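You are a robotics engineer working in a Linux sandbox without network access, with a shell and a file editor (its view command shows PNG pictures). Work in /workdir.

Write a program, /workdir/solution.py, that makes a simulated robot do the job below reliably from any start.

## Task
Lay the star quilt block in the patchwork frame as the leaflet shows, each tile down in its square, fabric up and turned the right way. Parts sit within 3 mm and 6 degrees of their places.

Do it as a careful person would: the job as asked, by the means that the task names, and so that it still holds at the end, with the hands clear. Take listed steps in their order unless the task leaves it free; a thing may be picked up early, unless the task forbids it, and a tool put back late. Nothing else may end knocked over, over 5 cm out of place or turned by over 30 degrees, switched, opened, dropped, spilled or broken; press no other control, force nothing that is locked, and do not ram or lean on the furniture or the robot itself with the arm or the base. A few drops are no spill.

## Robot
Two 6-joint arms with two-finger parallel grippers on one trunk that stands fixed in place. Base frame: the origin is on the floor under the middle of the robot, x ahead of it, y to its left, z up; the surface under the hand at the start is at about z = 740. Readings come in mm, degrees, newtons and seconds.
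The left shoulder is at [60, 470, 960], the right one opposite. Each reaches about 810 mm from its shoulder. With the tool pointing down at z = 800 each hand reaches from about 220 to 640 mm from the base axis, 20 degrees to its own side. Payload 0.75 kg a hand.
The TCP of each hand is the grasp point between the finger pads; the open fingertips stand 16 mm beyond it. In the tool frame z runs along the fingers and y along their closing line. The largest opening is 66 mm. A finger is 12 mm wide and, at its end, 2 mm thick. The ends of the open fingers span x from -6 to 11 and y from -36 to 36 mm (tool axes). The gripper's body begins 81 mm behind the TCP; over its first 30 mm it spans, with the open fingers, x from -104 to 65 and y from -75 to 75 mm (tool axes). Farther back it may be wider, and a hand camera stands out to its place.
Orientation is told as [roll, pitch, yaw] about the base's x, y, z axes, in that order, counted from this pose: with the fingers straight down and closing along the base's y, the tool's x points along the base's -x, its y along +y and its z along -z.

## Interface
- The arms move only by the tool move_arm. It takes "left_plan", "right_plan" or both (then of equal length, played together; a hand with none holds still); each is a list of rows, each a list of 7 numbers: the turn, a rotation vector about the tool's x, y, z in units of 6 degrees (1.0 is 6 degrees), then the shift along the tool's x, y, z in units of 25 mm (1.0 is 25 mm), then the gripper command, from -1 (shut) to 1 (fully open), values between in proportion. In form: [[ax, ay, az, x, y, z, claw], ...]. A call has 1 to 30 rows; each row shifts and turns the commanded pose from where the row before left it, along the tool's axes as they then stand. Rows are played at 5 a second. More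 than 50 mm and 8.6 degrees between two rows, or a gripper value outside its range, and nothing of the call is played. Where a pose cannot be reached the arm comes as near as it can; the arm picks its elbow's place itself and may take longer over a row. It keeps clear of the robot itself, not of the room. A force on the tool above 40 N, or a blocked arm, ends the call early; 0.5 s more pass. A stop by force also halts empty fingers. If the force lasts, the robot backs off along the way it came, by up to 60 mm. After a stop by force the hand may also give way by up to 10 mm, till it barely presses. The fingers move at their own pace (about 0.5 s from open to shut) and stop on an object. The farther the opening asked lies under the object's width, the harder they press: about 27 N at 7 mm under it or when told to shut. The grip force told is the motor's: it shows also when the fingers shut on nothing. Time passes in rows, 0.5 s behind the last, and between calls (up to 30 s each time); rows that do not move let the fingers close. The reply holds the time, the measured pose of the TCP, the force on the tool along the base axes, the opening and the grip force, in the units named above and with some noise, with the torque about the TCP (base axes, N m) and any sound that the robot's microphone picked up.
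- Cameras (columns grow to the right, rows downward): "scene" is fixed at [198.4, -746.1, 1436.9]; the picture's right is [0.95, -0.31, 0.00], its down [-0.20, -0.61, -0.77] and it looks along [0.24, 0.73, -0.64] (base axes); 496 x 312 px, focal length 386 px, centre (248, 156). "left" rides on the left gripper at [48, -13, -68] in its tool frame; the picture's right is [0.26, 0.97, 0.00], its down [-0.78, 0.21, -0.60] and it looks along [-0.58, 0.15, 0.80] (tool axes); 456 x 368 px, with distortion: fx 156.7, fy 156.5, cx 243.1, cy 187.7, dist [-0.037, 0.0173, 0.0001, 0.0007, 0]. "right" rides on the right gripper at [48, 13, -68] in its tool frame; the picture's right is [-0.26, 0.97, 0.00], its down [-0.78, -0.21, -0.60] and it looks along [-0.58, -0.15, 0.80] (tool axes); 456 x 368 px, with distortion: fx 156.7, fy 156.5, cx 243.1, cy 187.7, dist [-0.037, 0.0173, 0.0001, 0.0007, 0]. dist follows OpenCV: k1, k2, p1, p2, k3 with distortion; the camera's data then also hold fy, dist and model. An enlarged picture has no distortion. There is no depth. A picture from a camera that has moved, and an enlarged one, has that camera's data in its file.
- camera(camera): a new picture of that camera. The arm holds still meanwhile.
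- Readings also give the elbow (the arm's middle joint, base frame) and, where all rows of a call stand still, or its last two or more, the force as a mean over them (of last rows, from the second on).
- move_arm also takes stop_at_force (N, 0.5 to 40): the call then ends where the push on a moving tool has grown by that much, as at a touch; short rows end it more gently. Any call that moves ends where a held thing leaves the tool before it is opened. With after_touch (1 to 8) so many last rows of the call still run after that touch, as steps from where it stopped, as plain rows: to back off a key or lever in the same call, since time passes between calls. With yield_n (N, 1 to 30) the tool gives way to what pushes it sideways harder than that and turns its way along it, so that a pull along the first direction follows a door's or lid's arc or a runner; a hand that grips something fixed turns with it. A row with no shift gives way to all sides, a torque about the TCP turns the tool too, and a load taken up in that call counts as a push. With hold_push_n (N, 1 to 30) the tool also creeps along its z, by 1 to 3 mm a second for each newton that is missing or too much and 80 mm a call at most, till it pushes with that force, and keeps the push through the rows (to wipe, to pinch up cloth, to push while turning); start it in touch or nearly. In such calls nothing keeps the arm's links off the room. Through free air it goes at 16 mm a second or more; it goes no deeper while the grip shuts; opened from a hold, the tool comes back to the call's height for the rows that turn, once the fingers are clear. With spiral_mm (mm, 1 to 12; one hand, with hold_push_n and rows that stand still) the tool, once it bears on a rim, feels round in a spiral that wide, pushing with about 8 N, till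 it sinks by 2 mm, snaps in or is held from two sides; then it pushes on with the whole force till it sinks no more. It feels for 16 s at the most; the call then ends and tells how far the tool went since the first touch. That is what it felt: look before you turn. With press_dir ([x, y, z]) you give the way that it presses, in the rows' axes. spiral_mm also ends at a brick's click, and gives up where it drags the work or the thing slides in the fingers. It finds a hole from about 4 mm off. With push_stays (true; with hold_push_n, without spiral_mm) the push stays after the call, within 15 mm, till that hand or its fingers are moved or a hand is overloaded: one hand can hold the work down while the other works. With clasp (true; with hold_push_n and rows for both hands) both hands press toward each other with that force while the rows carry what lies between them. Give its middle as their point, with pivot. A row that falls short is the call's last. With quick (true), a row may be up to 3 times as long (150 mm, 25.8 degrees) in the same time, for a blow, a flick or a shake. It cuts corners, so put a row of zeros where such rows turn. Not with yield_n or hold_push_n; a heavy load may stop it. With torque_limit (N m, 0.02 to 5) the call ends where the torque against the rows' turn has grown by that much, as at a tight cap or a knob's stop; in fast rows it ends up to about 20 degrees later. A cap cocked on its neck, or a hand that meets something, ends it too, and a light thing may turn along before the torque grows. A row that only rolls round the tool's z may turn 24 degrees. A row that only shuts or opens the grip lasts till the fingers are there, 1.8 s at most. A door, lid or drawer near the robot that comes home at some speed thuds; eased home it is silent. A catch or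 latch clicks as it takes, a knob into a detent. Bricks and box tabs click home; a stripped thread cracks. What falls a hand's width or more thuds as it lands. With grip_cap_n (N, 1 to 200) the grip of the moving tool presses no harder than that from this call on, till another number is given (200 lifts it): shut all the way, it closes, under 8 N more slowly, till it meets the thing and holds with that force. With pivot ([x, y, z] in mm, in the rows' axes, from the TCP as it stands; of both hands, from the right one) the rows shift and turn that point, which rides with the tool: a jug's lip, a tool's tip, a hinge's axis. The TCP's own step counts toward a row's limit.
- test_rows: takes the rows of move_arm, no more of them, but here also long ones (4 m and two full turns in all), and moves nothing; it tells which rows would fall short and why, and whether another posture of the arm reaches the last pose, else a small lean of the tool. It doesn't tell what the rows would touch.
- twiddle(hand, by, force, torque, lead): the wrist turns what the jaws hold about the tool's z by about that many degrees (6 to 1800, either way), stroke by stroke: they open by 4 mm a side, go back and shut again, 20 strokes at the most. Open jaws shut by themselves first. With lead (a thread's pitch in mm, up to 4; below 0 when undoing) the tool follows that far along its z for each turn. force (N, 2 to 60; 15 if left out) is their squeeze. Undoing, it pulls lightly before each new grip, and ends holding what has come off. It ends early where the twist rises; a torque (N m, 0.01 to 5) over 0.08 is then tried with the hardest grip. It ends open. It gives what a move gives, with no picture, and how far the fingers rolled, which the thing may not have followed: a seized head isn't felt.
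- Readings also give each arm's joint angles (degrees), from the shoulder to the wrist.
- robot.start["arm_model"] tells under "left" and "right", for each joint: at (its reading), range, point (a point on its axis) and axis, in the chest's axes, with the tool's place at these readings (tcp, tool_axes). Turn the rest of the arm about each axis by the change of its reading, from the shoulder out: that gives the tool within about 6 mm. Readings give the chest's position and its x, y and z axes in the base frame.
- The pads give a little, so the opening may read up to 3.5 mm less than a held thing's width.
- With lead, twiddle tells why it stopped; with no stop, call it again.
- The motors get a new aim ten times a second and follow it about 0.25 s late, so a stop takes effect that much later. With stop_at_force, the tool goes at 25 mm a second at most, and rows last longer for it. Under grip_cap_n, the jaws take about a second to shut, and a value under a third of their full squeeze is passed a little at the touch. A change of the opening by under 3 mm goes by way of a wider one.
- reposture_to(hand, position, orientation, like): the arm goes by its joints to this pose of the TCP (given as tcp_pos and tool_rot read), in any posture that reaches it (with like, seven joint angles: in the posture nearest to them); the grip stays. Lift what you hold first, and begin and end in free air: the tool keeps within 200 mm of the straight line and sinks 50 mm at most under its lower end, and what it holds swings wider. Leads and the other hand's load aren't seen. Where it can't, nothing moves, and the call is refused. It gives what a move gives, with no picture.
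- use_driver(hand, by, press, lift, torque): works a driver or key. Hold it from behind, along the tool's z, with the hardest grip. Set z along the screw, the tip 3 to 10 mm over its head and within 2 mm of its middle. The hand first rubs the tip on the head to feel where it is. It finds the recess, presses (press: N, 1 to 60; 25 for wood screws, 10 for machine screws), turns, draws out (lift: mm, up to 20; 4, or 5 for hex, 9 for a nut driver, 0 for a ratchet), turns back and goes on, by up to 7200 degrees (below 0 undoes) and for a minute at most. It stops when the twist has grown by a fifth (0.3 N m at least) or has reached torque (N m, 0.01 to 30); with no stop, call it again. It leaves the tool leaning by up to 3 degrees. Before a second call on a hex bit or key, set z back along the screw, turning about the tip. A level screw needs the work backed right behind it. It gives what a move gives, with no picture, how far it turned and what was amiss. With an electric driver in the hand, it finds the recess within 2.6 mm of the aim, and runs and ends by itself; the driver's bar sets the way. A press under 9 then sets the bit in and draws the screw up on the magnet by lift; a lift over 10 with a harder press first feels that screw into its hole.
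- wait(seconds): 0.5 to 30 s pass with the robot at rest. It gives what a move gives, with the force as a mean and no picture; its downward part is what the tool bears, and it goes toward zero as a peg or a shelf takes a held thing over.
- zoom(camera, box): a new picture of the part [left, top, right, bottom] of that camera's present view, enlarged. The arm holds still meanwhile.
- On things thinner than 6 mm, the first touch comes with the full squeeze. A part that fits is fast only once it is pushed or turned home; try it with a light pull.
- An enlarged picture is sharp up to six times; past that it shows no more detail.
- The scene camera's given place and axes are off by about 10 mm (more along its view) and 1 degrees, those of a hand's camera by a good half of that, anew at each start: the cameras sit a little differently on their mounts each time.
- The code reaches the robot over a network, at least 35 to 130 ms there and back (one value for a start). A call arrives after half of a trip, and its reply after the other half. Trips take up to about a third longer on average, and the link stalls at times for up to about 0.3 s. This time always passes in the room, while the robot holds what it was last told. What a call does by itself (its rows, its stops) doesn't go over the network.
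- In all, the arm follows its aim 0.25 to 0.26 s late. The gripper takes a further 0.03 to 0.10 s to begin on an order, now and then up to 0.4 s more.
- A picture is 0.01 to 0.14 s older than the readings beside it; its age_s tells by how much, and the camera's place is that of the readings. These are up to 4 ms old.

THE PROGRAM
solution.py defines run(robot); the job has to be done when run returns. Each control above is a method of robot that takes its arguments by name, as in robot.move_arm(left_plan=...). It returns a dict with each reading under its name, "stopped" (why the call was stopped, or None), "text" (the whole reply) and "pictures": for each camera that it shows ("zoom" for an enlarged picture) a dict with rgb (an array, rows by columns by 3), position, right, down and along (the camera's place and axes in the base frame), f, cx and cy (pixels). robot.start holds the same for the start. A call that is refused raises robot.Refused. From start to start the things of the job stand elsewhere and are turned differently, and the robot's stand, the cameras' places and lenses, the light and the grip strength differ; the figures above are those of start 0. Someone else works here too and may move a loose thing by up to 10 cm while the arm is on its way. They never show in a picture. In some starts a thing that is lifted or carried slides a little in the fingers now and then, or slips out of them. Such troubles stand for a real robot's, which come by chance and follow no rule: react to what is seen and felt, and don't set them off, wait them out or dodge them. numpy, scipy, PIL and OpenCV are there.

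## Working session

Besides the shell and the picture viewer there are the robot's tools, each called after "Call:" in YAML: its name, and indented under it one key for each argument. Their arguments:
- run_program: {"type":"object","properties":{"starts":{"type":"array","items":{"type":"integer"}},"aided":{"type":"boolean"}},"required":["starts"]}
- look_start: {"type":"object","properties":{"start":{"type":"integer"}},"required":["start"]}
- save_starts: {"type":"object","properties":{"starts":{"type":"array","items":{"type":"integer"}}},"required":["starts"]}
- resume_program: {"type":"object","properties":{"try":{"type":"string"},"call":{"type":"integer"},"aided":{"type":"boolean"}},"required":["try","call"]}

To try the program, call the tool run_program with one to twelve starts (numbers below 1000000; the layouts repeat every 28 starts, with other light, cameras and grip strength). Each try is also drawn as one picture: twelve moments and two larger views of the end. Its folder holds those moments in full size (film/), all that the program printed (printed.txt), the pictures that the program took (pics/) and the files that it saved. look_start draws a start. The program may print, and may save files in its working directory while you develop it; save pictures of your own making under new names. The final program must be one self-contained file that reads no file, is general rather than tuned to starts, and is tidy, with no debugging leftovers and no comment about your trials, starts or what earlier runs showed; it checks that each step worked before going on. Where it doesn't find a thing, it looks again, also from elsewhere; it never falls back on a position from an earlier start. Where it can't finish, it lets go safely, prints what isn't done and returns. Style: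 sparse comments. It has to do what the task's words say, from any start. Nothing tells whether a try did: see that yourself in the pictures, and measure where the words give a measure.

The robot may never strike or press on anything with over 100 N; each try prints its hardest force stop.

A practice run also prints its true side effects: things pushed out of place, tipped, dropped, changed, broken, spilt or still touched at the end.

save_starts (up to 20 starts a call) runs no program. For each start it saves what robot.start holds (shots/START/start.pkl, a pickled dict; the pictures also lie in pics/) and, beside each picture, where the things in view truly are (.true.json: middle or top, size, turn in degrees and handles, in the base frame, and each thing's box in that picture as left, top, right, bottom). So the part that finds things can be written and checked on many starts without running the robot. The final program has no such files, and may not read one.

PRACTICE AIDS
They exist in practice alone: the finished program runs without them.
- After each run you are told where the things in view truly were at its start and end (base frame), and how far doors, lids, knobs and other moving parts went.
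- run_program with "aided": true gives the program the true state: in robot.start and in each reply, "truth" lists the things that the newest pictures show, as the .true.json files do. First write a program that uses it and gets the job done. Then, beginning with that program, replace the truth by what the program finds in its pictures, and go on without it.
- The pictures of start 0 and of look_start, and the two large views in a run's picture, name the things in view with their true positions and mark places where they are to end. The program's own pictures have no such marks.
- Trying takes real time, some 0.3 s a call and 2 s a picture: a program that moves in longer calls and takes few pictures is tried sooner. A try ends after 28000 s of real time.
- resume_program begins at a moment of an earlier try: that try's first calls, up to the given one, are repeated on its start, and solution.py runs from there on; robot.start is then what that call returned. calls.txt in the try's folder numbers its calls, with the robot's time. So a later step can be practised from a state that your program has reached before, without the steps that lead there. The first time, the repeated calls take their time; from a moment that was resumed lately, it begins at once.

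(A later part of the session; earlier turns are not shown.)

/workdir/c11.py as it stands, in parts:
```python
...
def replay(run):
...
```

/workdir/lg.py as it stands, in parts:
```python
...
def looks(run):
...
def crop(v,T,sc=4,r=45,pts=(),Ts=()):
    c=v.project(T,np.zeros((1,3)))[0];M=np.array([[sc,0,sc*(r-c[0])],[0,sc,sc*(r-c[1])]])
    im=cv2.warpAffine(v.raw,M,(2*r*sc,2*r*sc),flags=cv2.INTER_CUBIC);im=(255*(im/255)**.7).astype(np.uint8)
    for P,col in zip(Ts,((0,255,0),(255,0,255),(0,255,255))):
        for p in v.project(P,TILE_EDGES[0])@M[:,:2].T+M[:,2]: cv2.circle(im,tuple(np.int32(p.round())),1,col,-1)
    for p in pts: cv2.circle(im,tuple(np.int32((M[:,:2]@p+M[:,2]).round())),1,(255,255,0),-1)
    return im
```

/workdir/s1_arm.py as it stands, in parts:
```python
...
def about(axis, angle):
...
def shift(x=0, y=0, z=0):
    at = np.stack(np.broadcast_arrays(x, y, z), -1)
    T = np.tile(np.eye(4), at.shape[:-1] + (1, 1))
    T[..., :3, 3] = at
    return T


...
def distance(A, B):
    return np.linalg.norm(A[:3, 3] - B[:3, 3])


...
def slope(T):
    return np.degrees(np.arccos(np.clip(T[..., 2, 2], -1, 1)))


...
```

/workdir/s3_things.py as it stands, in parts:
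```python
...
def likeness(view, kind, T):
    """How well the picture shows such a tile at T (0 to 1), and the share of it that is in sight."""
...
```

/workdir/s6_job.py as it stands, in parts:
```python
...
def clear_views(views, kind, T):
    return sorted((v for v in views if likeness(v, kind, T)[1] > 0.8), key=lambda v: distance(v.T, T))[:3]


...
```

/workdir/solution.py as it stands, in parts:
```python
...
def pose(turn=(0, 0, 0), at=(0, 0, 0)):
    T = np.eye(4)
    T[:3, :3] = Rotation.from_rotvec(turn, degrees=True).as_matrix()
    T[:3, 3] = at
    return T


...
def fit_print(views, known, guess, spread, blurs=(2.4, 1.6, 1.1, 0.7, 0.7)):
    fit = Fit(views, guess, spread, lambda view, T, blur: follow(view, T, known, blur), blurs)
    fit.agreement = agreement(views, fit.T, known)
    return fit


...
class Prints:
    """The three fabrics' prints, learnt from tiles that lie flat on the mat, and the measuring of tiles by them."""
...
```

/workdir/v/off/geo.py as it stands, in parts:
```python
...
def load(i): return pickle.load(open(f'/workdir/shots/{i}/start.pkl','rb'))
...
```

```bash
cd /workdir; for s in 58 60; do echo == $s; grep -v '  lay\|  seat' runs/021_start$s/say.txt | cut -c1-110; done
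```

```text
== 58
frame [438.5 -29.8] 24 23 0.6 1.2
new 1 [481.3 266.8 756.6] -161.3 0.0
new 1 [ 553.  -367.3  755.9] 79.6 0.0
new 2 [562.6 161.1 756.1] 2.4 0.0
new 1 [ 416.1 -211.7  756.7] 6.7 0.0
new 2 [401.3 243.8 757.1] -2.4 0.0
new 1 [323.1 265.8 756.4] -94.8 0.0
new 1 [310.1 157.4 757.2] 81.0 0.0
new 0 [482.2 161.1 757.1] 180.0 0.0
new 1 [ 368.5 -308.5  756.7] 158.7 0.0
new 0 [ 481.6 -220.9  756.7] 176.7 0.0
new 1 [ 320.5 -220.7  757.5] -178.7 0.0
new 0 [401.4 161.2 757.1] -89.7 0.0
new 1 [593.9 282.6 756.4] -87.0 0.0
new 0 [ 649.9 -286.7  754.3] -21.5 3.6
new 2 [ 473.7 -370.9  757.1] -23.0 0.0
tiles [4 8 3]
pick left 0 [482.2 161.1] 0.0 0.0 0.0 [-0.   0.2  0.2  0.3 -0.2  1.6] w 46.9 True
  slid [-0.2 -0.4  0.2  0.2  0.5 -6.2] 0.99
pick right 0 [ 481.6 -220.9] 180.0 0.0 0.0 [-0.2  0.1  0.1  0.8  0.4 -0.3] w 46.8 True
TEST DROP [ 434.4 -126.   791.3]
STOP None [ 434.7 -125.7  791.3] 0.4
found 0 [ 435.2 -124.6  771.2] -127.1 0.0
pick left 0 [401.7 161.2] 90.0 18.0 0.0 [ 0.2 -0.  -0.1 -0.8 -1.3 -0.7] w 46.8 True
pick right 0 [ 649.9 -286.7] 270.0 27.0 10.0 [ 0.3 -0.1  0.1 -0.5 -1.   0.2] w 46.9 True
pick right 0 [ 435.2 -124.6] 270.0 0.0 0.0 [ 0.4  0.   0.1  0.6 -0.5 -1. ] w 46.7 True
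TEST DROP [412. -72. 795.]
STOP None [412.2 -71.4 795.2] 0.1
found 0 [411.6 -72.2 771. ] -96.1 0.0
pick right 0 [411.6 -72.2] 90.0 0.0 0.0 [ 0.   0.1  0.2  0.9 -1.5  1.1] w 46.7 True
pick left 1 [481.3 266.8] 0.0 0.0 0.0 [ 0.   0.1 -0.2  1.1  0.4 -1.4] w 46.9 True
pick left 1 [593.9 282.6] 0.0 0.0 0.0 [-0.4 -0.2  0.1 -1.2  0.6  0.7] w 46.8 True
TEST DROP [419.4  74.8 791.4]
STOP None [418.9  75.4 792.2] 0.0
found 1 [415.7  73.2 772.4] -171.8 18.7
pick left 1 [415.7  73.2] 0.0 0.0 0.0 [-0.1 -0.  -0.  -0.6  0.3  1.2] w 47.1 True
pick right 1 [ 553.  -367.3] 270.0 0.0 0.0 [ 0.1  0.2  0.1  0.5 -1.1  0.3] w 46.7 True
pick right 1 [ 320.5 -220.7] 270.0 0.0 0.0 [-0.2  0.2  0.2  0.1  0.5 -1.1] w 46.7 True
TEST DROP [ 373.3 -159.8  794.4]
STOP None [ 373.  -157.8  795. ] 0.3
found 1 [ 373.7 -166.1  763.6] 126.0 19.2
pick right 1 [ 373.7 -166.1] 180.0 0.0 0.0 [-0.2  0.   0.   0.1  0.6 -0.8] w 46.9 True
pick right 1 [ 416.3 -211.8] 0.0 18.0 0.0 [ 0.1 -0.  -0.1  1.1  0.1 -0.8] w 46.8 True
pick left 1 [310.1 157.4] 0.0 36.0 0.0 [-0.2 -0.   0.2  0.4  0.4 -0. ] w 46.8 True
TEST DROP [497.   24.3 792.8]
STOP None [496.8  23.8 793.1] 0.1
found 1 [503.4  24.3 772.3] 89.7 15.7
found 1 [418.4  59.  784.4] -177.3 11.0
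pick left 1 [503.4  24.3] 0.0 36.0 0.0 [10.1  0.1 -5.   1.4 -1.1 -0.2] w 49.8 True
pick left 1 [323.1 265.8] 0.0 0.0 0.0 [-0.2 -0.1  0.  -1.5  0.2 -0.4] w 46.7 True
pick right 1 [ 368.5 -308.5] 270.0 0.0 0.0 [-0.3  0.4 -0.2  1.4  0.9  1.7] w 46.9 True
TEST DROP [347.6 -78.8 792. ]
STOP None [348.1 -78.8 791.9] 0.0
gone 1 [418.4  59.  784.4]
pick left 1 [418.4  59. ] 270.0 9.0 0.0 [0. 0. 0. 0. 0. 0.] w 57.9 False
found 1 [346.1 -79.2 769.1] -98.1 0.0
pick right 1 [346.1 -79.2] 90.0 0.0 0.0 [ 0.1 -0.2 -0.1  0.1 -0.   1.6] w 46.8 True
found 1 [ 408.8 -116.9  780.8] 89.9 4.1
gone 1 [ 408.8 -116.9  780.8]
found 0 [417.6  -4.3 777.7] -179.6 4.5
gone 0 [417.6  -4.3 777.7]
found 1 [348.  -47.9 788.3] -89.3 15.0
found 1 [458.6  60.7 786. ] -92.0 14.3
found 1 [517.4 -52.1 778.8] -179.0 5.3
found 0 [461.9 -52.3 778.5] 0.0 6.0
gone 1 [348.  -47.9 788.3]
found 1 [ 456.7 -111.8  776.4] 0.4 3.9
found 1 [395.2  59.4 782. ] -178.8 9.5
found 0 [399.1 -54.3 776.8] -90.7 4.3
gone 0 [461.9 -52.3 778.5]
gone 1 [ 456.7 -111.8  776.4]
found 1 [522.9   8.7 781. ] 93.6 10.0
found 1 [351.5  14.1 780.2] 0.4 5.6
gone 1 [395.2  59.4 782. ]
found 1 [401.4  68.8 777.9] -179.9 5.2
gone 1 [458.6  60.7 786. ]
pick left 2 [563.  160.6] 180.0 18.0 0.0 [ 0.2  0.   0.1 -0.2 -0.8  1.4] w 46.7 True
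pick left 2 [402.1 243.5] 0.0 27.0 0.0 [ 0.2  0.  -0.1 -0.1  0.   0.1] w 46.8 True
TEST DROP [339.7 -98.7 799.6]
STOP None [339.5 -98.8 799.5] 0.0
gone 1 [351.5  14.1 780.2]
found 2 [ 340.3 -104.7  774.4] 83.7 14.3
found 1 [346.1  -6.4 779.8] -2.9 8.9
gone 1 [522.9   8.7 781. ]
gone 1 [401.4  68.8 777.9]
gone 1 [344.5  -0.1 782.4]
found 1 [458.9  54.9 776.9] -90.6 4.4
found 1 [523.    8.5 780.6] 90.8 9.6
found 1 [ 411.7 -106.6  776.4] 93.2 5.2
gone 1 [523.    8.5 780.6]
gone 1 [ 411.7 -106.6  776.4]
found 1 [522.2  -4.9 776.6] 88.6 4.4
found 1 [350.3  -5.9 780.1] -0.9 9.3
found 1 [401.3  69.4 779.1] 179.9 6.8
gone 1 [401.3  69.4 779.1]
found 1 [ 457.6 -129.4  779.5] 1.9 5.6
pick right 2 [ 340.3 -105. ] 0.0 0.0 0.0 [-0.  -0.2  0.1  0.  -0.1 -0.5] w 47.0 True
pick right 2 [ 474.1 -371.2] 270.0 0.0 0.0 [ 0.   0.1  0.  -1.   0.1 -0.4] w 46.8 True
gone 1 [ 457.6 -129.4  779.5]
found 1 [476.6  49.8 788.1] -90.5 11.1
gone 1 [476.6  49.8 788.1]
found 1 [523.9 -56.1 783.5] -179.6 8.4
found 1 [350.1  11.9 781.4] 0.9 4.0
found 1 [474.7  71.1 788.4] -88.4 9.0
gone 1 [350.1  11.9 781.4]
found 0 [457.5   0.7 776.4] 89.3 4.7
gone 1 [474.7  71.1 788.4]
gone 0 [457.5   0.7 776.4]
found 0 [416.8 -54.8 774.9] -90.9 3.7
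found 0 [419.8   3.9 777.9] -179.9 5.3
gone 0 [419.8   3.9 777.9]
gone 0 [416.8 -54.8 774.9]
found 1 [521.6  -4.9 776.8] 88.2 7.4
found 1 [ 408.5 -116.6  778.9] 90.9 10.2
found 1 [465.   52.6 776.3] -88.2 5.2
gone 1 [ 408.5 -116.6  778.9]
found 0 [452.9 -76.  780.1] -1.2 3.2
found 1 [352.1 -76.5 778.9] -88.1 7.9
== 60
frame [488.6 -25.7] 24 22 0.8 1.2
new 2 [610.4 166.4 756.7] 2.7 0.0
new 2 [ 534.2 -298.6  757.6] -86.7 0.0
new 1 [ 453.5 -299.9  756.9] -2.3 0.0
new 2 [ 377.3 -337.1  755.3] 58.3 0.0
new 2 [448.9 247.3 756.5] -1.9 0.0
new 1 [529.5 248.1 757.6] 4.8 0.0
new 0 [ 529.2 -197.5  756.7] 90.4 0.0
new 1 [354.  213.5 756.8] -57.3 0.0
new 1 [ 640.7 -295.6  756.8] 19.5 0.0
new 1 [317.1 127.1 757.6] -178.0 0.0
new 0 [ 635.1 -197.6  756.9] 98.5 0.0
new 1 [ 453.1 -217.2  756.6] -86.9 0.0
new 1 [ 376.  -251.1  757.2] -175.7 0.0
new 0 [530.4 165.6 756.7] -179.7 0.0
new 0 [449.9 164.6 757.5] -89.4 0.0
new 1 [608.4 332.9 756.3] -145.7 0.0
tiles [4 8 4]
pick right 0 [ 529.2 -197.5] 180.0 9.0 0.0 [ 0.4  0.1  0.  -0.2 -1.1  0.6] w 46.6 True
pick right 0 [ 635.1 -197.6] 90.0 18.0 0.0 [-0.3 -0.1  0.2 -0.5  0.8  1.5] w 47.0 True
TEST DROP [431.8 -88.  790.3]
STOP None [433.1 -87.7 789.7] 0.3
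found 0 [431.7 -88.4 770.2] -82.4 0.0
pick right 0 [431.7 -88.4] 270.0 0.0 0.0 [-0.  -0.1 -0.1 -0.9 -0.1 -0.1] w 47.2 True
pick left 0 [530.4 165.6] 270.0 9.0 0.0 [-0.2 -0.1 -0.4  0.9 -0.5 -0.5] w 46.9 True
pick left 0 [449.9 164.6] 0.0 27.0 0.0 [ 0.2 -0.   0.4  1.7  0.7 -0.6] w 46.7 True
TEST DROP [499.6  28.2 793.6]
STOP None [500.8  27.7 793.7] 0.1
found 0 [504.2  29.5 775.2] 72.8 9.1
pick left 0 [504.2  29.5] 90.0 27.0 0.0 [-0.  -0.3 -0.   0.4  0.4 -0.3] w 46.8 True
pick left 1 [354.  213.5] 90.0 36.0 10.0 [-0.2  0.2  0.   1.   0.  -0.9] w 47.0 True
pick right 1 [ 452.7 -217.8] 0.0 27.0 0.0 [-0.2  0.2 -0.3  1.5 -0.  -0.7] w 46.9 True
TEST DROP [ 486.7 -221.2  799.4]
STOP None [ 487.4 -221.2  799.5] 0.0
found 1 [ 486.7 -220.9  757.1] 140.3 5.0
pick right 1 [ 486.7 -220.9] 0.0 27.0 0.0 [ 0.  -0.3  0.1 -0.4  1.1  0.3] w 46.9 True
pick right 1 [ 453.6 -299.1] 90.0 0.0 0.0 [ 0.1 -0.1 -0.1 -0.7 -0.5 -1. ] w 46.8 True
pick right 1 [ 640.7 -295.6] 180.0 9.0 0.0 [-1.5 -0.1  9.8 -1.4  0.   1.1] w 49.4 True
TEST DROP [ 532.5 -194.2  787.6]
STOP None [ 533.1 -194.7  788.5] 0.1
found 1 [ 531.6 -194.9  756.3] -147.6 0.0
found 0 [516.1 -68.6 777.1] -1.5 5.3
pick right 1 [ 531.6 -194.9] 180.0 0.0 0.0 [-0.1  0.1  0.1 -0.2 -1.3  0.5] w 47.0 True
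pick left 1 [530.1 247.5] 90.0 0.0 0.0 [-0.5  0.2 -0.1  0.3  0.9 -1.3] w 46.8 True
pick left 1 [608.4 332.9] 180.0 9.0 0.0 [ 0.1  0.2 -0.1 -0.8  0.6  1. ] w 47.1 True
TEST DROP [522.8  91.8 789.6]
STOP None [523.8  91.8 789.2] 0.2
found 1 [522.6  90.5 769.7] -95.6 0.0
pick left 1 [522.6  90.5] 180.0 9.0 0.0 [-0.  -0.1  0.  -0.3  0.7  0.7] w 47.0 True
pick left 1 [318.  127.9] 180.0 0.0 0.0 [ 0.1 -0.1 -0.1  0.1 -0.8 -0.2] w 47.2 True
pick right 1 [ 376.  -251.2] 270.0 0.0 0.0 [-0.3 -0.2  0.  -0.4  0.2 -0.4] w 47.1 True
TEST DROP [394.6 -72.4 791.3]
STOP None [394.4 -72.3 791.5] 0.0
found 1 [394.6 -71.7 769.7] -94.5 4.0
pick right 1 [394.6 -71.7] 90.0 0.0 0.0 [ 0.1  0.1 -0.1  0.8 -0.6  1.3] w 46.9 True
pick left 2 [610.4 166.4] 180.0 18.0 0.0 [ 0.  -0.1  0.1 -1.1  0.7  1.2] w 46.8 True
pick right 2 [ 533.6 -298.5] 270.0 0.0 0.0 [ 0.   0.2 -0.2  0.  -0.9 -0.6] w 47.0 True
TEST DROP [ 442.9 -183.2  796.3]
STOP None [ 441.6 -183.6  796.5] 0.0
found 2 [ 440.6 -187.1  764. ] 153.0 17.4
found 1 [ 455.2 -125.   781.4] 92.4 11.2
pick right 2 [ 377.9 -335.1] 0.0 18.0 0.0 [ 0.1 -0.1 -0.   0.1 -0.4 -0.4] w 47.2 True
gone 2 [449.1 246.7 757.4]
found 2 [391.5 309.4 757.4] 1.9 0.0
pick left 2 [449.1 246.7] 270.0 27.0 0.0 [0. 0. 0. 0. 0. 0.] w 58.1 False
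pick right 2 [ 440.6 -187.1] 90.0 0.0 0.0 [ 0.2  0.5 -0.3  0.3 -1.2 -0.3] w 46.9 True
pick left 2 [391.5 309.4] 270.0 27.0 0.0 [ 0.1 -0.  -0.  -0.2 -1.  -1.9] w 46.9 True
TEST DROP [549.3 102.5 793.7]
STOP None [550.  102.  793.6] 0.1
found 1 [404.6   8.8 774.9] 1.6 5.6
found 1 [576.2 -43.3 780.5] 176.9 6.2
found 0 [462.8  10.7 777.5] -180.0 3.8
found 2 [546.3 109.6 758.5] 100.8 12.2
gone 2 [546.3 109.6 758.5]
pick left 2 [546.3 109.6] 0.0 18.0 10.0 [0. 0. 0. 0. 0. 0.] w 57.7 False
gone 0 [513.3 -65.2 774.7]
gone 0 [462.8  10.7 777.5]
found 1 [ 509.4 -117.8  777.6] 2.3 7.7
found 1 [567.4  -2.2 775.2] 89.0 3.9
found 1 [391.5 -56.5 780.2] -91.4 13.0
found 0 [502.  -57.4 780.7] -0.5 5.1
found 0 [503.5  -1.  779.5] 88.5 5.1
found 1 [500.5  53.1 782.7] -90.6 5.4
found 1 [ 448.5 -114.5  785.4] 91.9 7.5
gone 0 [502.  -57.4 780.7]
gone 0 [503.5  -1.  779.5]
gone 1 [500.5  53.1 782.7]
found 1 [571.1 -53.3 784.6] -179.5 7.4
found 1 [513.7  70.9 782.9] -89.3 8.5
gone 1 [571.1 -53.3 784.6]
found 1 [578.2  -3.2 787.4] 91.0 16.5
found 0 [462.9  -0.9 776.1] -179.7 4.8
found 1 [ 466.3 -129.1  777.7] 88.8 4.2
gone 1 [ 466.3 -129.1  777.7]
```

```bash
cd /workdir && for s in 73 70; do echo == $s; grep -v '  lay\|  seat\|^new' runs/021_start$s/say.txt | sed 's/\[[^]]*\] w/w/' | cut -c1-100; done
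```

```text
== 73
frame [535.5  20.8] 24 23 0.8 1.4
tiles [2 8 4]
found 0 [ 664.9 -181.3  774.5] -141.9 5.0
found 0 [ 578.7 -169.9  756.4] 177.2 0.0
found 0 [ 569.  -171.5  774.7] 176.7 10.6
gone 0 [ 664.9 -181.3  774.5]
pick right 0 [ 664.9 -181.3] 0.0 27.0 0.0 w 57.9 False
gone 0 [ 569.  -171.5  774.7]
pick right 0 [ 578.7 -169.9] 0.0 0.0 0.0 w 47.3 True
found 1 [ 694.5 -338.9  771.8] 84.1 12.9
found 0 [ 535.  -308.1  770.9] -60.0 5.9
gone 0 [ 535.  -308.1  770.9]
pick right 0 [ 535.  -308.1] 180.0 36.0 10.0 w 58.2 False
found 1 [ 671.5 -337.6  782.9] 81.1 7.5
gone 1 [ 671.5 -337.6  782.9]
found 1 [ 509.7 -182.1  770.9] -86.7 5.8
gone 1 [ 509.7 -182.1  770.9]
found 1 [ 490.8 -181.7  771.5] -86.8 5.1
gone 1 [ 490.8 -181.7  771.5]
found 1 [ 460.1 -262.4  770.4] -179.5 5.4
found 0 [ 535.3 -291.9  778.8] -61.6 7.7
gone 0 [ 535.3 -291.9  778.8]
pick right 0 [ 535.3 -291.9] 180.0 36.0 10.0 w 58.2 False
found 1 [ 462.  -270.7  772.6] -178.0 10.2
found 1 [ 672.1 -335.3  782.1] 79.9 8.5
gone 1 [ 672.1 -335.3  782.1]
found 1 [ 507.3 -179.7  767.9] -86.3 5.0
gone 1 [ 507.3 -179.7  767.9]
found 0 [ 535.1 -290.6  779.1] -59.6 5.4
gone 0 [ 535.1 -290.6  779.1]
pick right 0 [ 535.1 -290.6] 180.0 36.0 10.0 w 58.2 False
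found 1 [ 462.2 -270.9  774.3] -177.6 11.8
found 1 [ 500.6 -182.8  775.5] -86.1 7.8
found 1 [ 508.3 -181.3  769.6] -86.6 5.4
gone 1 [ 462.2 -270.9  774.3]
gone 1 [ 508.3 -181.3  769.6]
found 1 [ 490.6 -182.1  772.2] -86.9 5.2
found 0 [ 668.2 -154.   780.5] -147.9 8.2
pick right 0 [ 525.4 -308.1] 180.0 36.0 10.0 w 49.4 True
TEST DROP [ 535.7 -219.3  795.8]
STOP None [ 535.4 -219.8  796.1] 0.1
gone 1 [ 490.6 -182.1  772.2]
gone 0 [ 668.2 -154.   780.5]
found 0 [ 545.1 -223.2  757.5] -17.2 0.0
found 1 [ 500.5 -175.4  772.3] -85.9 13.4
found 0 [ 670.2 -175.5  771.5] -143.3 4.9
gone 1 [ 500.5 -175.4  772.3]
pick right 0 [ 545.1 -223.2] 270.0 36.0 10.0 w 46.7 True
gone 0 [ 670.2 -175.5  771.5]
pick right 0 [ 682.7 -171. ] 0.0 27.0 0.0 w 58.0 False
gone 0 [ 682.7 -170.8  757.1]
found 0 [ 697.5 -159.   757.3] -167.8 0.0
found 0 [573.2 -24.6 780.3] -2.0 4.7
found 1 [ 692.9 -315.2  782.3] 86.1 8.9
pick left 0 [497.8 211.5] 0.0 27.0 10.0 w 46.8 True
pick right 0 [ 697.5 -158.9] 0.0 36.0 0.0 w 46.7 True
TEST DROP [491.7  20.1 792.3]
STOP None [492.   19.9 792.5] 0.3
found 0 [492.5  21.1 769.8] -177.0 0.0
gone 0 [573.2 -24.6 780.3]
pick left 0 [492.5  21.1] 0.0 18.0 0.0 w 46.9 True
found 0 [578.4 211.9 757.7] -179.7 0.0
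found 0 [573.2 211.9 771.2] -179.3 8.6
pick left 0 [573.2 211.9] 270.0 27.0 0.0 w 57.7 False
pick left 0 [578.6 212. ] 270.0 27.0 0.0 w 47.1 True
pick right 1 [ 498.3 -170.5] 0.0 36.0 10.0 w 46.8 True
TEST DROP [585.2 -45.2 799. ]
STOP None [584.8 -45.  798.8] 0.0
gone 1 [ 498.1 -170.1  757.5]
pick right 1 [ 498.1 -170.1] 0.0 36.0 10.0 w 58.1 False
pick right 1 [ 418.1 -170.5] 0.0 36.0 10.0 w 46.9 True
put back
pick right 1 [ 456.2 -269.8] 0.0 36.0 10.0 w 49.4 True
TEST DROP [ 551.6 -114.3  801.1]
STOP None [ 551.2 -114.2  800.7] 0.0
gone 1 [ 456.1 -270.2  758.3]
gone 1 [ 456.1 -270.2  758.3]
pick right 1 [ 456.1 -270.2] 0.0 36.0 10.0 w 63.0 False
gone 1 [578.5 294.1 757.6]
found 1 [595.4 356.8 757.8] 9.5 0.0
pick left 1 [578.5 294.1] 90.0 0.0 0.0 w 57.9 False
pick right 1 [ 418.  -170.5] 270.0 27.0 0.0 w 47.2 True
put back
pick right 1 [ 418.5 -170.5] 180.0 18.0 0.0 w 46.9 True
TEST DROP [535.7 -87.7 793.5]
STOP None [535.9 -87.8 793.6] 0.1
found 1 [576.7 -62.5 769.6] -179.6 0.0
found 1 [ 564.5 -121.5  760.6] -179.3 19.8
found 0 [563.3  41.1 777.5] 90.3 4.2
pick right 1 [576.7 -62.5] 90.0 36.0 0.0 w 56.1 False
pick right 1 [576.  -63.4] 90.0 27.0 0.0 w 49.2 True
pick left 1 [417.6 274.8] 90.0 36.0 10.0 w 46.8 True
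pick left 1 [417.7 211.6] 180.0 0.0 0.0 w 46.8 True
TEST DROP [439.5  62.6 789.2]
STOP None [439.9  63.1 789.1] 0.1
pick left 1 [727.3 293.5] 180.0 36.0 10.0 w 48.6 True
gone 1 [ 692.9 -315.2  782.3]
pick right 1 [ 692.9 -315.2] 90.0 18.0 0.0 w 58.1 False
found 0 [571.1 -22.6 778.8] -1.4 4.3
found 1 [509.7 -90.4 769.9] -50.1 0.0
pick right 1 [509.7 -90.4] 180.0 9.0 0.0 w 46.8 True
pick right 1 [ 700.  -340.9] 90.0 18.0 0.0 w 46.9 True
TEST DROP [ 478.4 -229.2  780.5]
STOP None [ 479.  -228.6  781. ] 0.1
found 1 [ 478.3 -229.6  756.7] -7.7 0.0
found 1 [ 412.3 -165.1  776.1] -165.9 10.1
found 1 [499.6 -87.9 782.3] 92.4 4.7
gone 1 [ 412.3 -165.1  776.1]
gone 1 [499.6 -87.9 782.3]
pick right 1 [ 412.3 -165.1] 0.0 36.0 0.0 w 57.9 False
pick right 1 [ 478.5 -229.9] 0.0 27.0 0.0 w 46.6 True
pick left 1 [595.4 356.8] 0.0 0.0 0.0 w 46.9 True
frame not seen 30 0.5
pick right 1 [ 405.1 -158. ] 180.0 27.0 0.0 w 47.1 True
TEST DROP [429.5  -0.7 792.7]
STOP None [429.8  -0.6 792.9] 0.2
found 1 [439.5  62.9 768.8] 20.6 0.0
found 1 [429.6  -0.3 769.4] -24.4 0.0
pick right 1 [429.6  -0.3] 270.0 9.0 0.0 w 47.0 True
pick left 1 [439.   62.4] 270.0 0.0 0.0 w 47.3 True
gone 0 [571.1 -22.6 778.8]
pick right 0 [571.1 -22.6] 270.0 36.0 10.0 w 57.7 False
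pick right 1 [ 563.6 -127.1] 0.0 0.0 0.0 w 46.8 True
TEST DROP [ 560.6 -168.2  785.5]
STOP None [ 560.9 -168.1  785.2] 0.0
gone 1 [ 699.8 -340.8  757.2]
pick right 1 [ 699.8 -340.8] 180.0 36.0 0.0 w 65.9 False
found 1 [ 561.1 -166.2  757.1] 79.1 0.0
found 1 [ 568.  -179.7  773. ] 78.9 5.3
gone 1 [ 568.  -179.7  773. ]
pick right 1 [ 568.  -179.7] 180.0 18.0 0.0 w 57.8 False
pick right 1 [ 561.1 -166.6] 180.0 18.0 0.0 w 47.1 True
pick right 2 [ 625.  -265.4] 90.0 -9.0 0.0 w 46.7 True
gone 0 [578.7 211.9 757.4]
pick left 2 [658.4 211.7] 180.0 18.0 0.0 w 46.6 True
TEST DROP [505.4 140.5 791.6]
STOP None [505.  140.6 791.4] 0.0
gone 0 [566.6  44.1 777.8]
found 0 [560.   67.6 781.3] 90.7 5.1
found 0 [504.2  63.7 777.3] 179.0 4.3
gone 0 [504.2  63.7 777.3]
found 1 [446.7  -4.8 778.8] -90.7 8.1
found 1 [438.1  64.3 777.6] -1.0 0.0
gone 1 [438.1  64.3 777.6]
found 1 [627.3  65.2 778.8] 92.7 6.4
gone 0 [560.   67.6 781.3]
gone 1 [627.3  65.2 778.8]
found 1 [622.4  -2.9 780.3] 178.8 9.9
gone 1 [446.7  -4.8 778.8]
gone 1 [622.4  -2.9 780.3]
found 1 [609.4  40.  777.7] 88.6 4.2
found 0 [555.4  42.5 776. ] 89.9 3.9
found 1 [613.2 -13.2 774.3] -178.9 5.1
found 1 [485.3 -71.4 782.7] 89.4 5.5
found 1 [553.3 -70.7 773.7] 2.5 0.0
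found 1 [548.6  99.8 776.3] -90.6 5.5
gone 0 [555.4  42.5 776. ]
gone 1 [553.3 -70.7 773.7]
found 0 [559.   34.6 779.1] 89.4 4.1
gone 1 [485.3 -71.4 782.7]
found 0 [554.3 -19.6 775. ] -0.1 0.0
found 1 [551.8 -78.9 778. ] 0.4 4.5
gone 1 [551.8 -78.9 778. ]
found 1 [565.1 -84.6 777.3] -3.2 5.7
pick right 2 [ 374.4 -255.9] 0.0 36.0 0.0 w 47.1 True
pick left 2 [496.4 293.8] 0.0 0.0 0.0 w 47.1 True
gone 1 [609.4  40.  777.7]
gone 1 [548.6  99.8 776.3]
gone 0 [559.   34.6 779.1]
found 1 [615.7   0.7 781.9] -180.0 5.5
found 1 [443.9   0.3 781.6] -88.4 5.8
found 2 [506.8 153.5 760.3] 2.4 9.5
found 0 [504.4  62.6 780.9] -178.9 4.6
gone 2 [506.8 153.5 760.3]
pick left 2 [506.8 153.5] 90.0 18.0 10.0 w 58.2 False
gone 0 [504.4  62.6 780.9]
gone 1 [443.9   0.3 781.6]
found 0 [551.5  51.8 778.1] 90.7 5.7
gone 0 [554.3 -19.6 775. ]
gone 1 [615.7   0.7 781.9]
gone 0 [551.5  51.8 778.1]
found 0 [515.2  58.5 782.5] 179.8 6.0
gone 1 [565.1 -84.6 777.3]
found 1 [610.5  40.7 776.9] 88.4 4.2
found 0 [554.3  41.5 777.4] 89.8 4.5
found 1 [612.5 -13.6 775.1] -179.7 5.1
gone 0 [515.2  58.5 782.5]
found 1 [484.  -71.1 783.6] 88.8 5.6
found 1 [541.6 -69.9 782.6] 3.9 5.4
found 1 [549.2 100.7 775.7] -90.7 5.2
gone 0 [554.3  41.5 777.4]
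gone 1 [541.6 -69.9 782.6]
found 0 [559.2  34.7 779.1] 89.0 4.2
gone 1 [484.  -71.1 783.6]
found 1 [495.5 -78.6 776.8] 89.8 5.2
found 0 [551.2 -22.1 777.8] -0.7 0.0
found 1 [553.5 -77.7 776.3] 0.2 4.6
gone 1 [553.5 -77.7 776.3]
found 1 [564.9 -84.1 777.1] -2.7 5.5
gone 1 [495.5 -78.6 776.8]
found 0 [514.9 -27.6 786.7] -89.0 4.4
gone 1 [610.5  40.7 776.9]
gone 1 [549.2 100.7 775.7]
gone 0 [559.2  34.7 779.1]
gone 0 [551.2 -22.1 777.8]
gone 0 [514.9 -27.6 786.7]
found 1 [619.1  44.3 782.5] 89.9 5.8
found 1 [449.1  41.2 790.8] -1.1 10.7
gone 1 [449.1  41.2 790.8]
found 1 [494.  -62.4 784.6] 89.7 6.4
found 1 [445.7  63.  781.8] 0.5 4.6
gone 1 [445.7  63.  781.8]
found 0 [490.6  53.6 781.5] -177.8 9.4
gone 0 [490.6  53.6 781.5]
found 1 [612.6  50.6 780.2] 89.8 7.3
gone 1 [612.6  50.6 780.2]
found 1 [444.6  -9.  780. ] -88.4 16.6
== 70
frame [533.3 -31.8] 24 23 0.7 1.0
tiles [4 8 3]
pick left 0 [577.2 159. ] 0.0 36.0 10.0 w 47.3 True
pick right 0 [ 655.9 -223.4] 270.0 36.0 0.0 w 49.4 True
TEST DROP [ 590.  -119.5  790.2]
STOP None [ 590.3 -120.6  789.7] 0.0
found 0 [ 589.3 -119.8  770.6] -0.7 0.0
found 1 [ 505.3 -211.3  775.9] -87.9 8.6
pick left 0 [497.2 158.5] 0.0 27.0 0.0 w 49.6 True
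gone 1 [ 505.3 -211.3  775.9]
pick right 0 [ 572.8 -201.4] 270.0 0.0 0.0 w 47.1 True
pick right 0 [ 432.3 -272. ] 0.0 9.0 0.0 w 47.2 True
TEST DROP [497.4 -81.5 793.4]
STOP None [497.5 -81.4 793.2] 0.0
found 0 [497.9 -82.4 770.6] -75.4 0.0
pick right 0 [497.9 -82.4] 0.0 9.0 0.0 w 47.1 True
pick right 0 [ 589.3 -119.8] 270.0 27.0 0.0 w 47.0 True
pick left 1 [400.1 318.9] 90.0 36.0 10.0 w 47.2 True
TEST DROP [543.7 102.5 801. ]
STOP None [543.8 102.  801.1] 0.1
found 1 [552.5 109.6 759.4] 110.4 11.3
pick left 1 [552.5 109.6] 0.0 27.0 10.0 w 49.7 True
pick right 1 [ 365.4 -225.8] 90.0 36.0 10.0 w 47.0 True
pick right 1 [ 495.1 -222.2] 0.0 36.0 10.0 w 47.1 True
TEST DROP [ 485.8 -270.8  793. ]
STOP None [ 486.3 -270.8  793.4] 0.1
found 1 [ 476.6 -276.5  764.7] 66.6 17.6
found 1 [ 498.7 -321.   773. ] 54.5 15.2
gone 1 [ 498.7 -321.   773. ]
pick right 1 [ 476.6 -276.5] 0.0 36.0 10.0 w 47.1 True
pick left 1 [628.8 334.2] 270.0 27.0 0.0 w 47.1 True
pick left 1 [578.2 241.1] 180.0 9.0 0.0 w 47.0 True
TEST DROP [452.7  21.8 793.4]
STOP None [452.6  21.7 792.9] 0.2
found 1 [453.5  22.  769.1] 0.5 0.0
pick left 1 [453.5  22. ] 180.0 9.0 0.0 w 47.0 True
pick left 1 [416.3 159.4] 180.0 27.0 0.0 w 46.9 True
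pick right 1 [ 498.1 -326.4] 0.0 0.0 0.0 w 47.2 True
TEST DROP [ 500.5 -140.   791.9]
STOP None [ 500.8 -139.9  791.7] 0.3
found 1 [ 501.2 -135.5  767.1] 87.2 6.1
found 1 [447.  -14.3 782.2] -2.7 7.3
pick right 1 [ 501.2 -135.5] 180.0 9.0 0.0 w 47.4 True
gone 1 [447.  -14.3 782.2]
pick right 1 [447.  -14.3] 270.0 18.0 0.0 w 58.4 False
pick right 1 [ 702.8 -293.6] 270.0 27.0 0.0 w 47.1 True
found 2 [ 376.3 -338.9  754.8] 3.3 0.0
pick left 2 [495.8 241.7] 270.0 36.0 10.0 w 46.9 True
TEST DROP [570.9 119.8 795.4]
STOP None [571.  119.8 795.7] 0.2
found 2 [579.5 127.9 763.2] -59.5 12.0
pick left 2 [579.5 127.9] 270.0 36.0 0.0 w 47.0 True
pick left 2 [658.2 158.4] 180.0 36.0 0.0 w 46.8 True
pick right 2 [ 586.6 -327.4] 0.0 27.0 0.0 w 47.1 True
TEST DROP [ 618.9 -149.6  794.1]
STOP None [ 618.5 -148.7  794.3] 0.0
found 2 [ 619.4 -149.5  769.8] 169.8 0.0
pick right 2 [ 619.4 -149.5] 0.0 27.0 0.0 w 47.1 True
pick right 2 [ 376.3 -338.9] 180.0 0.0 0.0 w 47.1 True
inspect 6
```

```bash
cd /workdir && cat > g1.py <<'E'
from lg import *
import solution
solution.say=lambda *a:None
def state(run):
    L=pickle.load(open(f'runs/{run}/log.pkl','rb'));LK=[e for e in L if e[0]=='look'];V=looks(run)
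    ps=[(i,e[12]) for i,e in enumerate(LK) if e[12] and all(e[12]['weights'])]
    for i,v in enumerate(V):
        v.P=Prints();v.P.__dict__=copy.deepcopy(min(ps,key=lambda p:abs(p[0]-i))[1])
    return V
if __name__=='__main__':
  ims=[]
  for run in ('021_start58','021_start73'):
    V=state(run);n=0
    for i,v in enumerate(V):
        if v.tag!='hunt': continue
        A=v.after
        for k,e in enumerate(A):
            if e[0]=='say' and e[1].startswith('found') and n<8:
                m=[x for x in A[:k] if x[0]=='measure'][-1];p=[x for x in A[:k] if x[0]=='print'][-1];T=m[3]@pose(p[1][:3],p[1][3:])
                if T[2,3]<774: continue
                n+=1;out=[]
                U=T
                for _ in range(4):
                    f=fit_print([v],v.P[m[1]],U,(8,8,5,10,10,10));U=f.T;out.append('z%.0f %.2f'%(U[2,3],f.agreement))
                print(run[-2:],i,m[1],'guess %.0f outline %.0f sh %.2f d%.0f print %.0f %.2f'%(m[2][2,3],m[3][2,3],m[4],m[7],T[2,3],p[2]),out)
                ims.append(crop(v,T,5,38,Ts=[T]))
  cv2.imwrite('v/f1.png',np.vstack([np.hstack(ims[i:i+4]) for i in range(0,16,4)])[...,::-1])
E
OMP_NUM_THREADS=1 python3 g1.py
```

```text
58 54 1 guess 782 outline 791 sh 0.81 d187 print 784 0.88 ['z771 0.99', 'z767 1.00', 'z766 1.00', 'z766 1.00']
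58 75 1 guess 782 outline 789 sh 0.70 d174 print 781 0.82 ['z765 0.97', 'z763 0.97', 'z763 0.97', 'z763 0.97']
58 79 0 guess 782 outline 781 sh 0.62 d207 print 778 0.88 ['z767 0.98', 'z766 0.98', 'z766 0.98', 'z766 0.98']
58 81 1 guess 782 outline 787 sh 0.72 d169 print 788 0.78 ['z790 0.80', 'z789 0.73', 'z790 0.73', 'z790 0.73']
58 81 1 guess 782 outline 789 sh 0.66 d168 print 786 0.85 ['z775 0.93', 'z768 0.99', 'z766 1.00', 'z765 1.00']
58 81 1 guess 782 outline 784 sh 0.60 d217 print 779 0.81 ['z771 0.94', 'z767 0.96', 'z765 0.96', 'z765 0.96']
58 81 0 guess 782 outline 781 sh 0.58 d184 print 778 0.89 ['z767 0.96', 'z765 0.96', 'z765 0.96', 'z765 0.96']
58 82 1 guess 782 outline 778 sh 0.71 d255 print 776 0.89 ['z772 0.92', 'z770 0.93', 'z768 0.94', 'z767 0.94']
73 0 0 guess 782 outline 779 sh 0.40 d215 print 774 0.84 ['z764 0.86', 'z760 0.87', 'z759 0.88', 'z758 0.88']
73 2 0 guess 782 outline 785 sh 0.45 d161 print 775 0.80 ['z759 0.97', 'z757 0.97', 'z757 0.97', 'z757 0.97']
73 11 1 guess 782 outline 793 sh 0.58 d213 print 794 0.77 ['z790 0.72', 'z777 0.80', 'z764 0.98', 'z759 0.99']
73 16 0 guess 782 outline 783 sh 0.67 d205 print 780 0.81 ['z759 0.99', 'z757 0.99', 'z757 0.99', 'z757 0.99']
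73 18 1 guess 782 outline 793 sh 0.58 d215 print 793 0.81 ['z778 0.78', 'z764 0.98', 'z759 1.00', 'z758 1.00']
73 23 0 guess 782 outline 782 sh 0.62 d203 print 779 0.72 ['z759 0.99', 'z757 0.99', 'z757 0.99', 'z757 0.99']
73 25 1 guess 782 outline 782 sh 0.60 d159 print 774 0.72 ['z761 1.00', 'z759 1.00', 'z758 1.00', 'z758 1.00']
73 25 1 guess 782 outline 781 sh 0.60 d179 print 775 0.71 ['z762 0.98', 'z759 0.98', 'z758 0.98', 'z758 0.98']
```

View /workdir/v/f1.png

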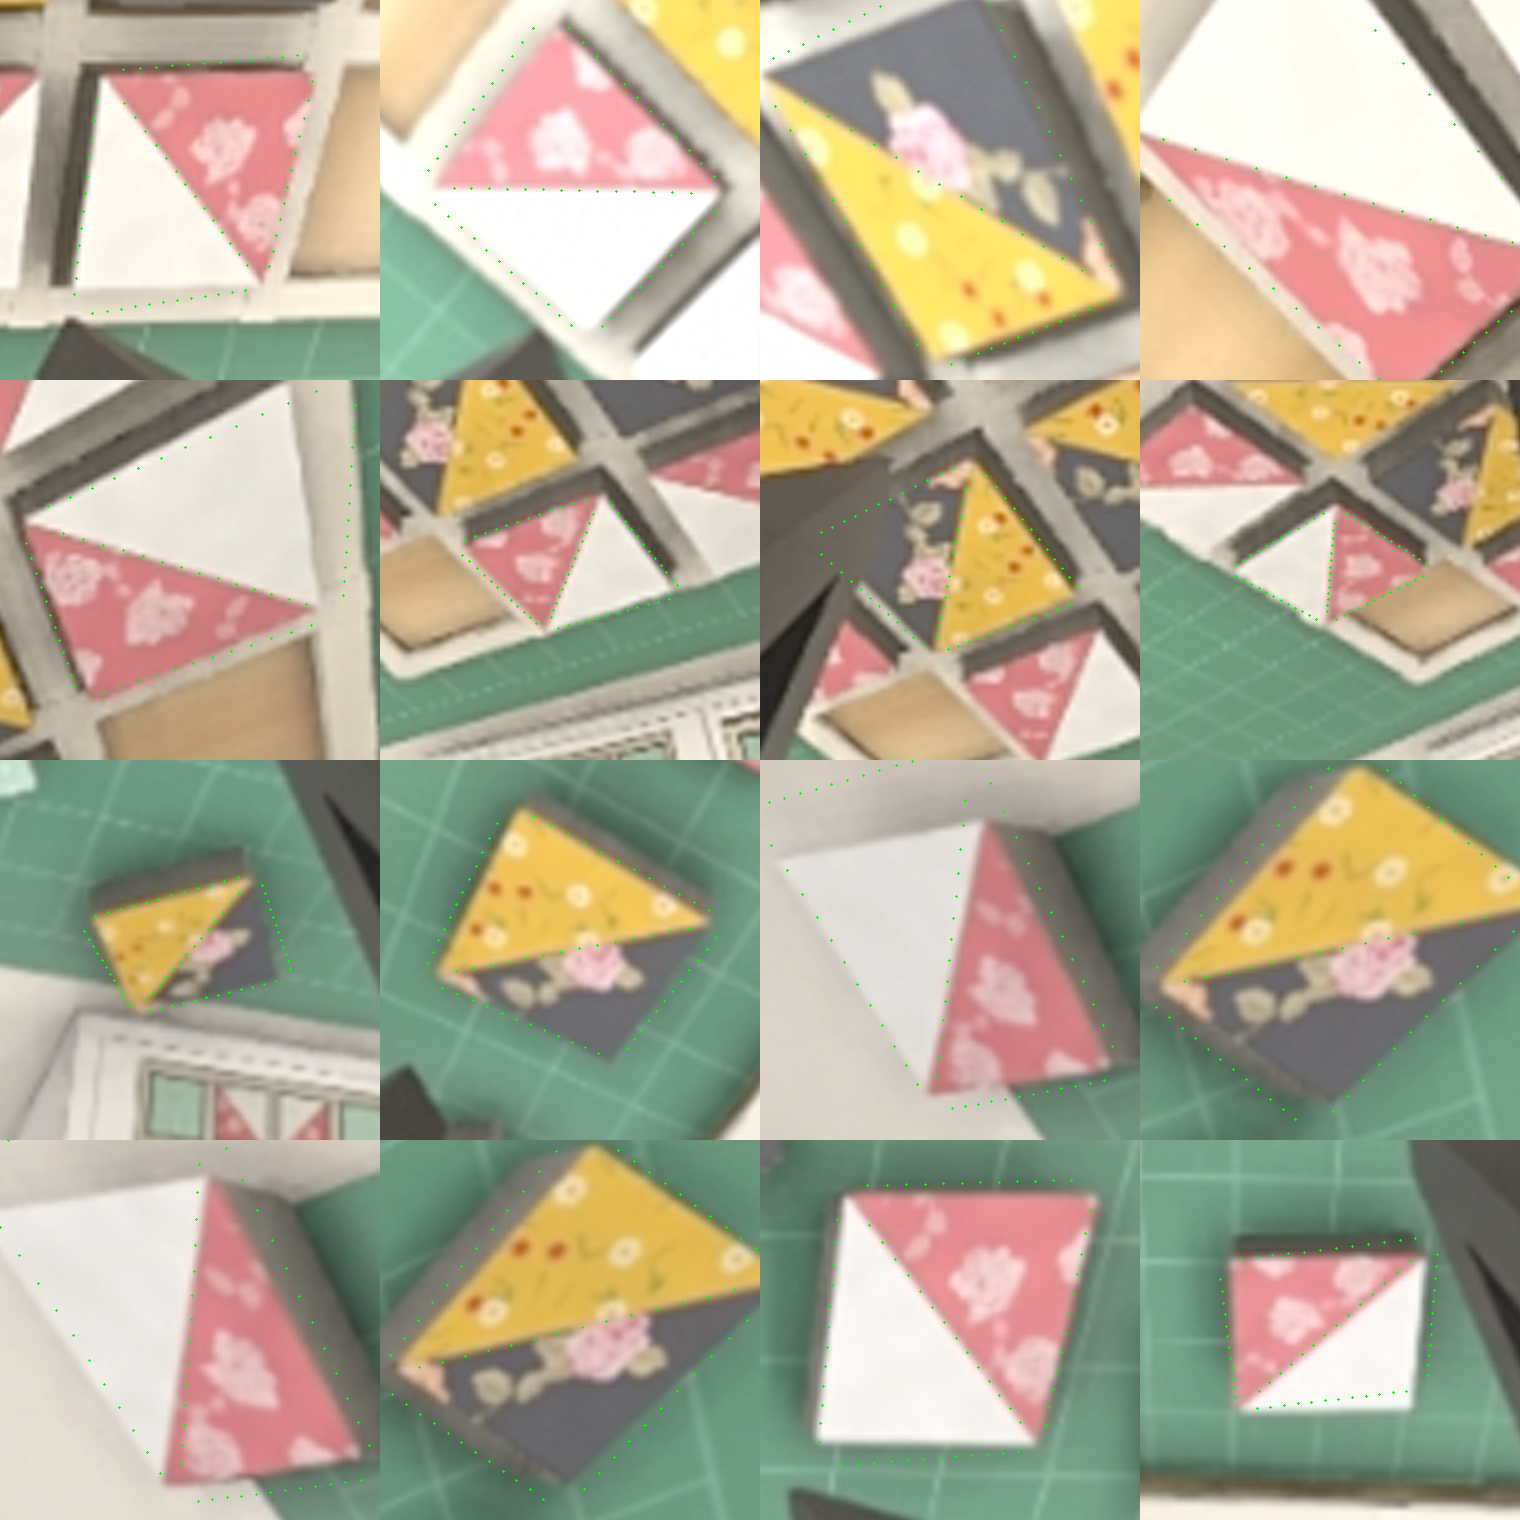

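```bash
cd /workdir && cat > g2.py <<'E'
from c11 import *
from g1 import state
ims=[]
def show(v,T,Ts,sc=None):
    d=distance(v.T,T);r=int(np.clip(9000/d,20,76));im=crop(v,T,4,r,Ts=Ts);ims.append(cv2.resize(im,(320,320),interpolation=cv2.INTER_AREA))
for run,k,xy,yaw in (('021_start58',2,(283,-324),-167),('021_start70',2,(376,-339),3),('021_start73',0,(578.7,-170),177),('021_start73',0,(682,-171),-145)):
    J,L,V=replay(run);S=[e for e in L if e[0]=='survey'];T=shift(*xy,757)@about(2,float(yaw))
    for v,e in zip(V,S): v.raw=e[3]['rgb']
    C=clear_views(V,k,T);print(run,k,[round(distance(v.T,T)) for v in C])
    for e in itertools.takewhile(lambda e:e[0]!='look',L):
        if e[0]=='measure' and distance(e[2],T)<30: print('   meas',e[1],e[2][:3,3],e[3][:3,3],'share %.2f like %.2f n%d'%e[4:7]);U=e[3]
    show(C[0],T,[U])
for run,c in (('021_start60',(546,110)),('021_start73',(506,153)),('021_start58',(283,-324))):
    V=state(run)
    for i,v in enumerate(V):
        T=shift(*c,765)
        if i>len(V)-70 and likeness(v,2,T)[1]>.8 and likeness(v,2,T)[0]>.3 and distance(v.T,T)<230:
            M=[e for e in v.after if e[0]=='measure' and e[1]==2 and distance(e[2],T)<45]
            print(run,i,v.tag,'d%.0f like %.2f'%(distance(v.T,T),likeness(v,2,T)[0]),['z%.0f>%.0f sl%.0f sh%.2f'%(e[2][2,3],e[3][2,3],slope(e[3]),e[4]) for e in M])
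            if len(ims)<20 and (v.tag=='pick' or i%3==0): show(v,T,[e[3] for e in M])
ims+=[ims[0]*0]*(-len(ims)%5)
cv2.imwrite('v/f1.png',np.vstack([np.hstack(ims[i:i+5]) for i in range(0,len(ims),5)])[...,::-1])
E
OMP_NUM_THREADS=1 python3 g2.py
```

```text
021_start58 2 [319, 390]Traceback (most recent call last):
  File "/workdir/g2.py", line 12, in <module>
    show(C[0],T,[U])
                 ^
NameError: name 'U' is not defined
```

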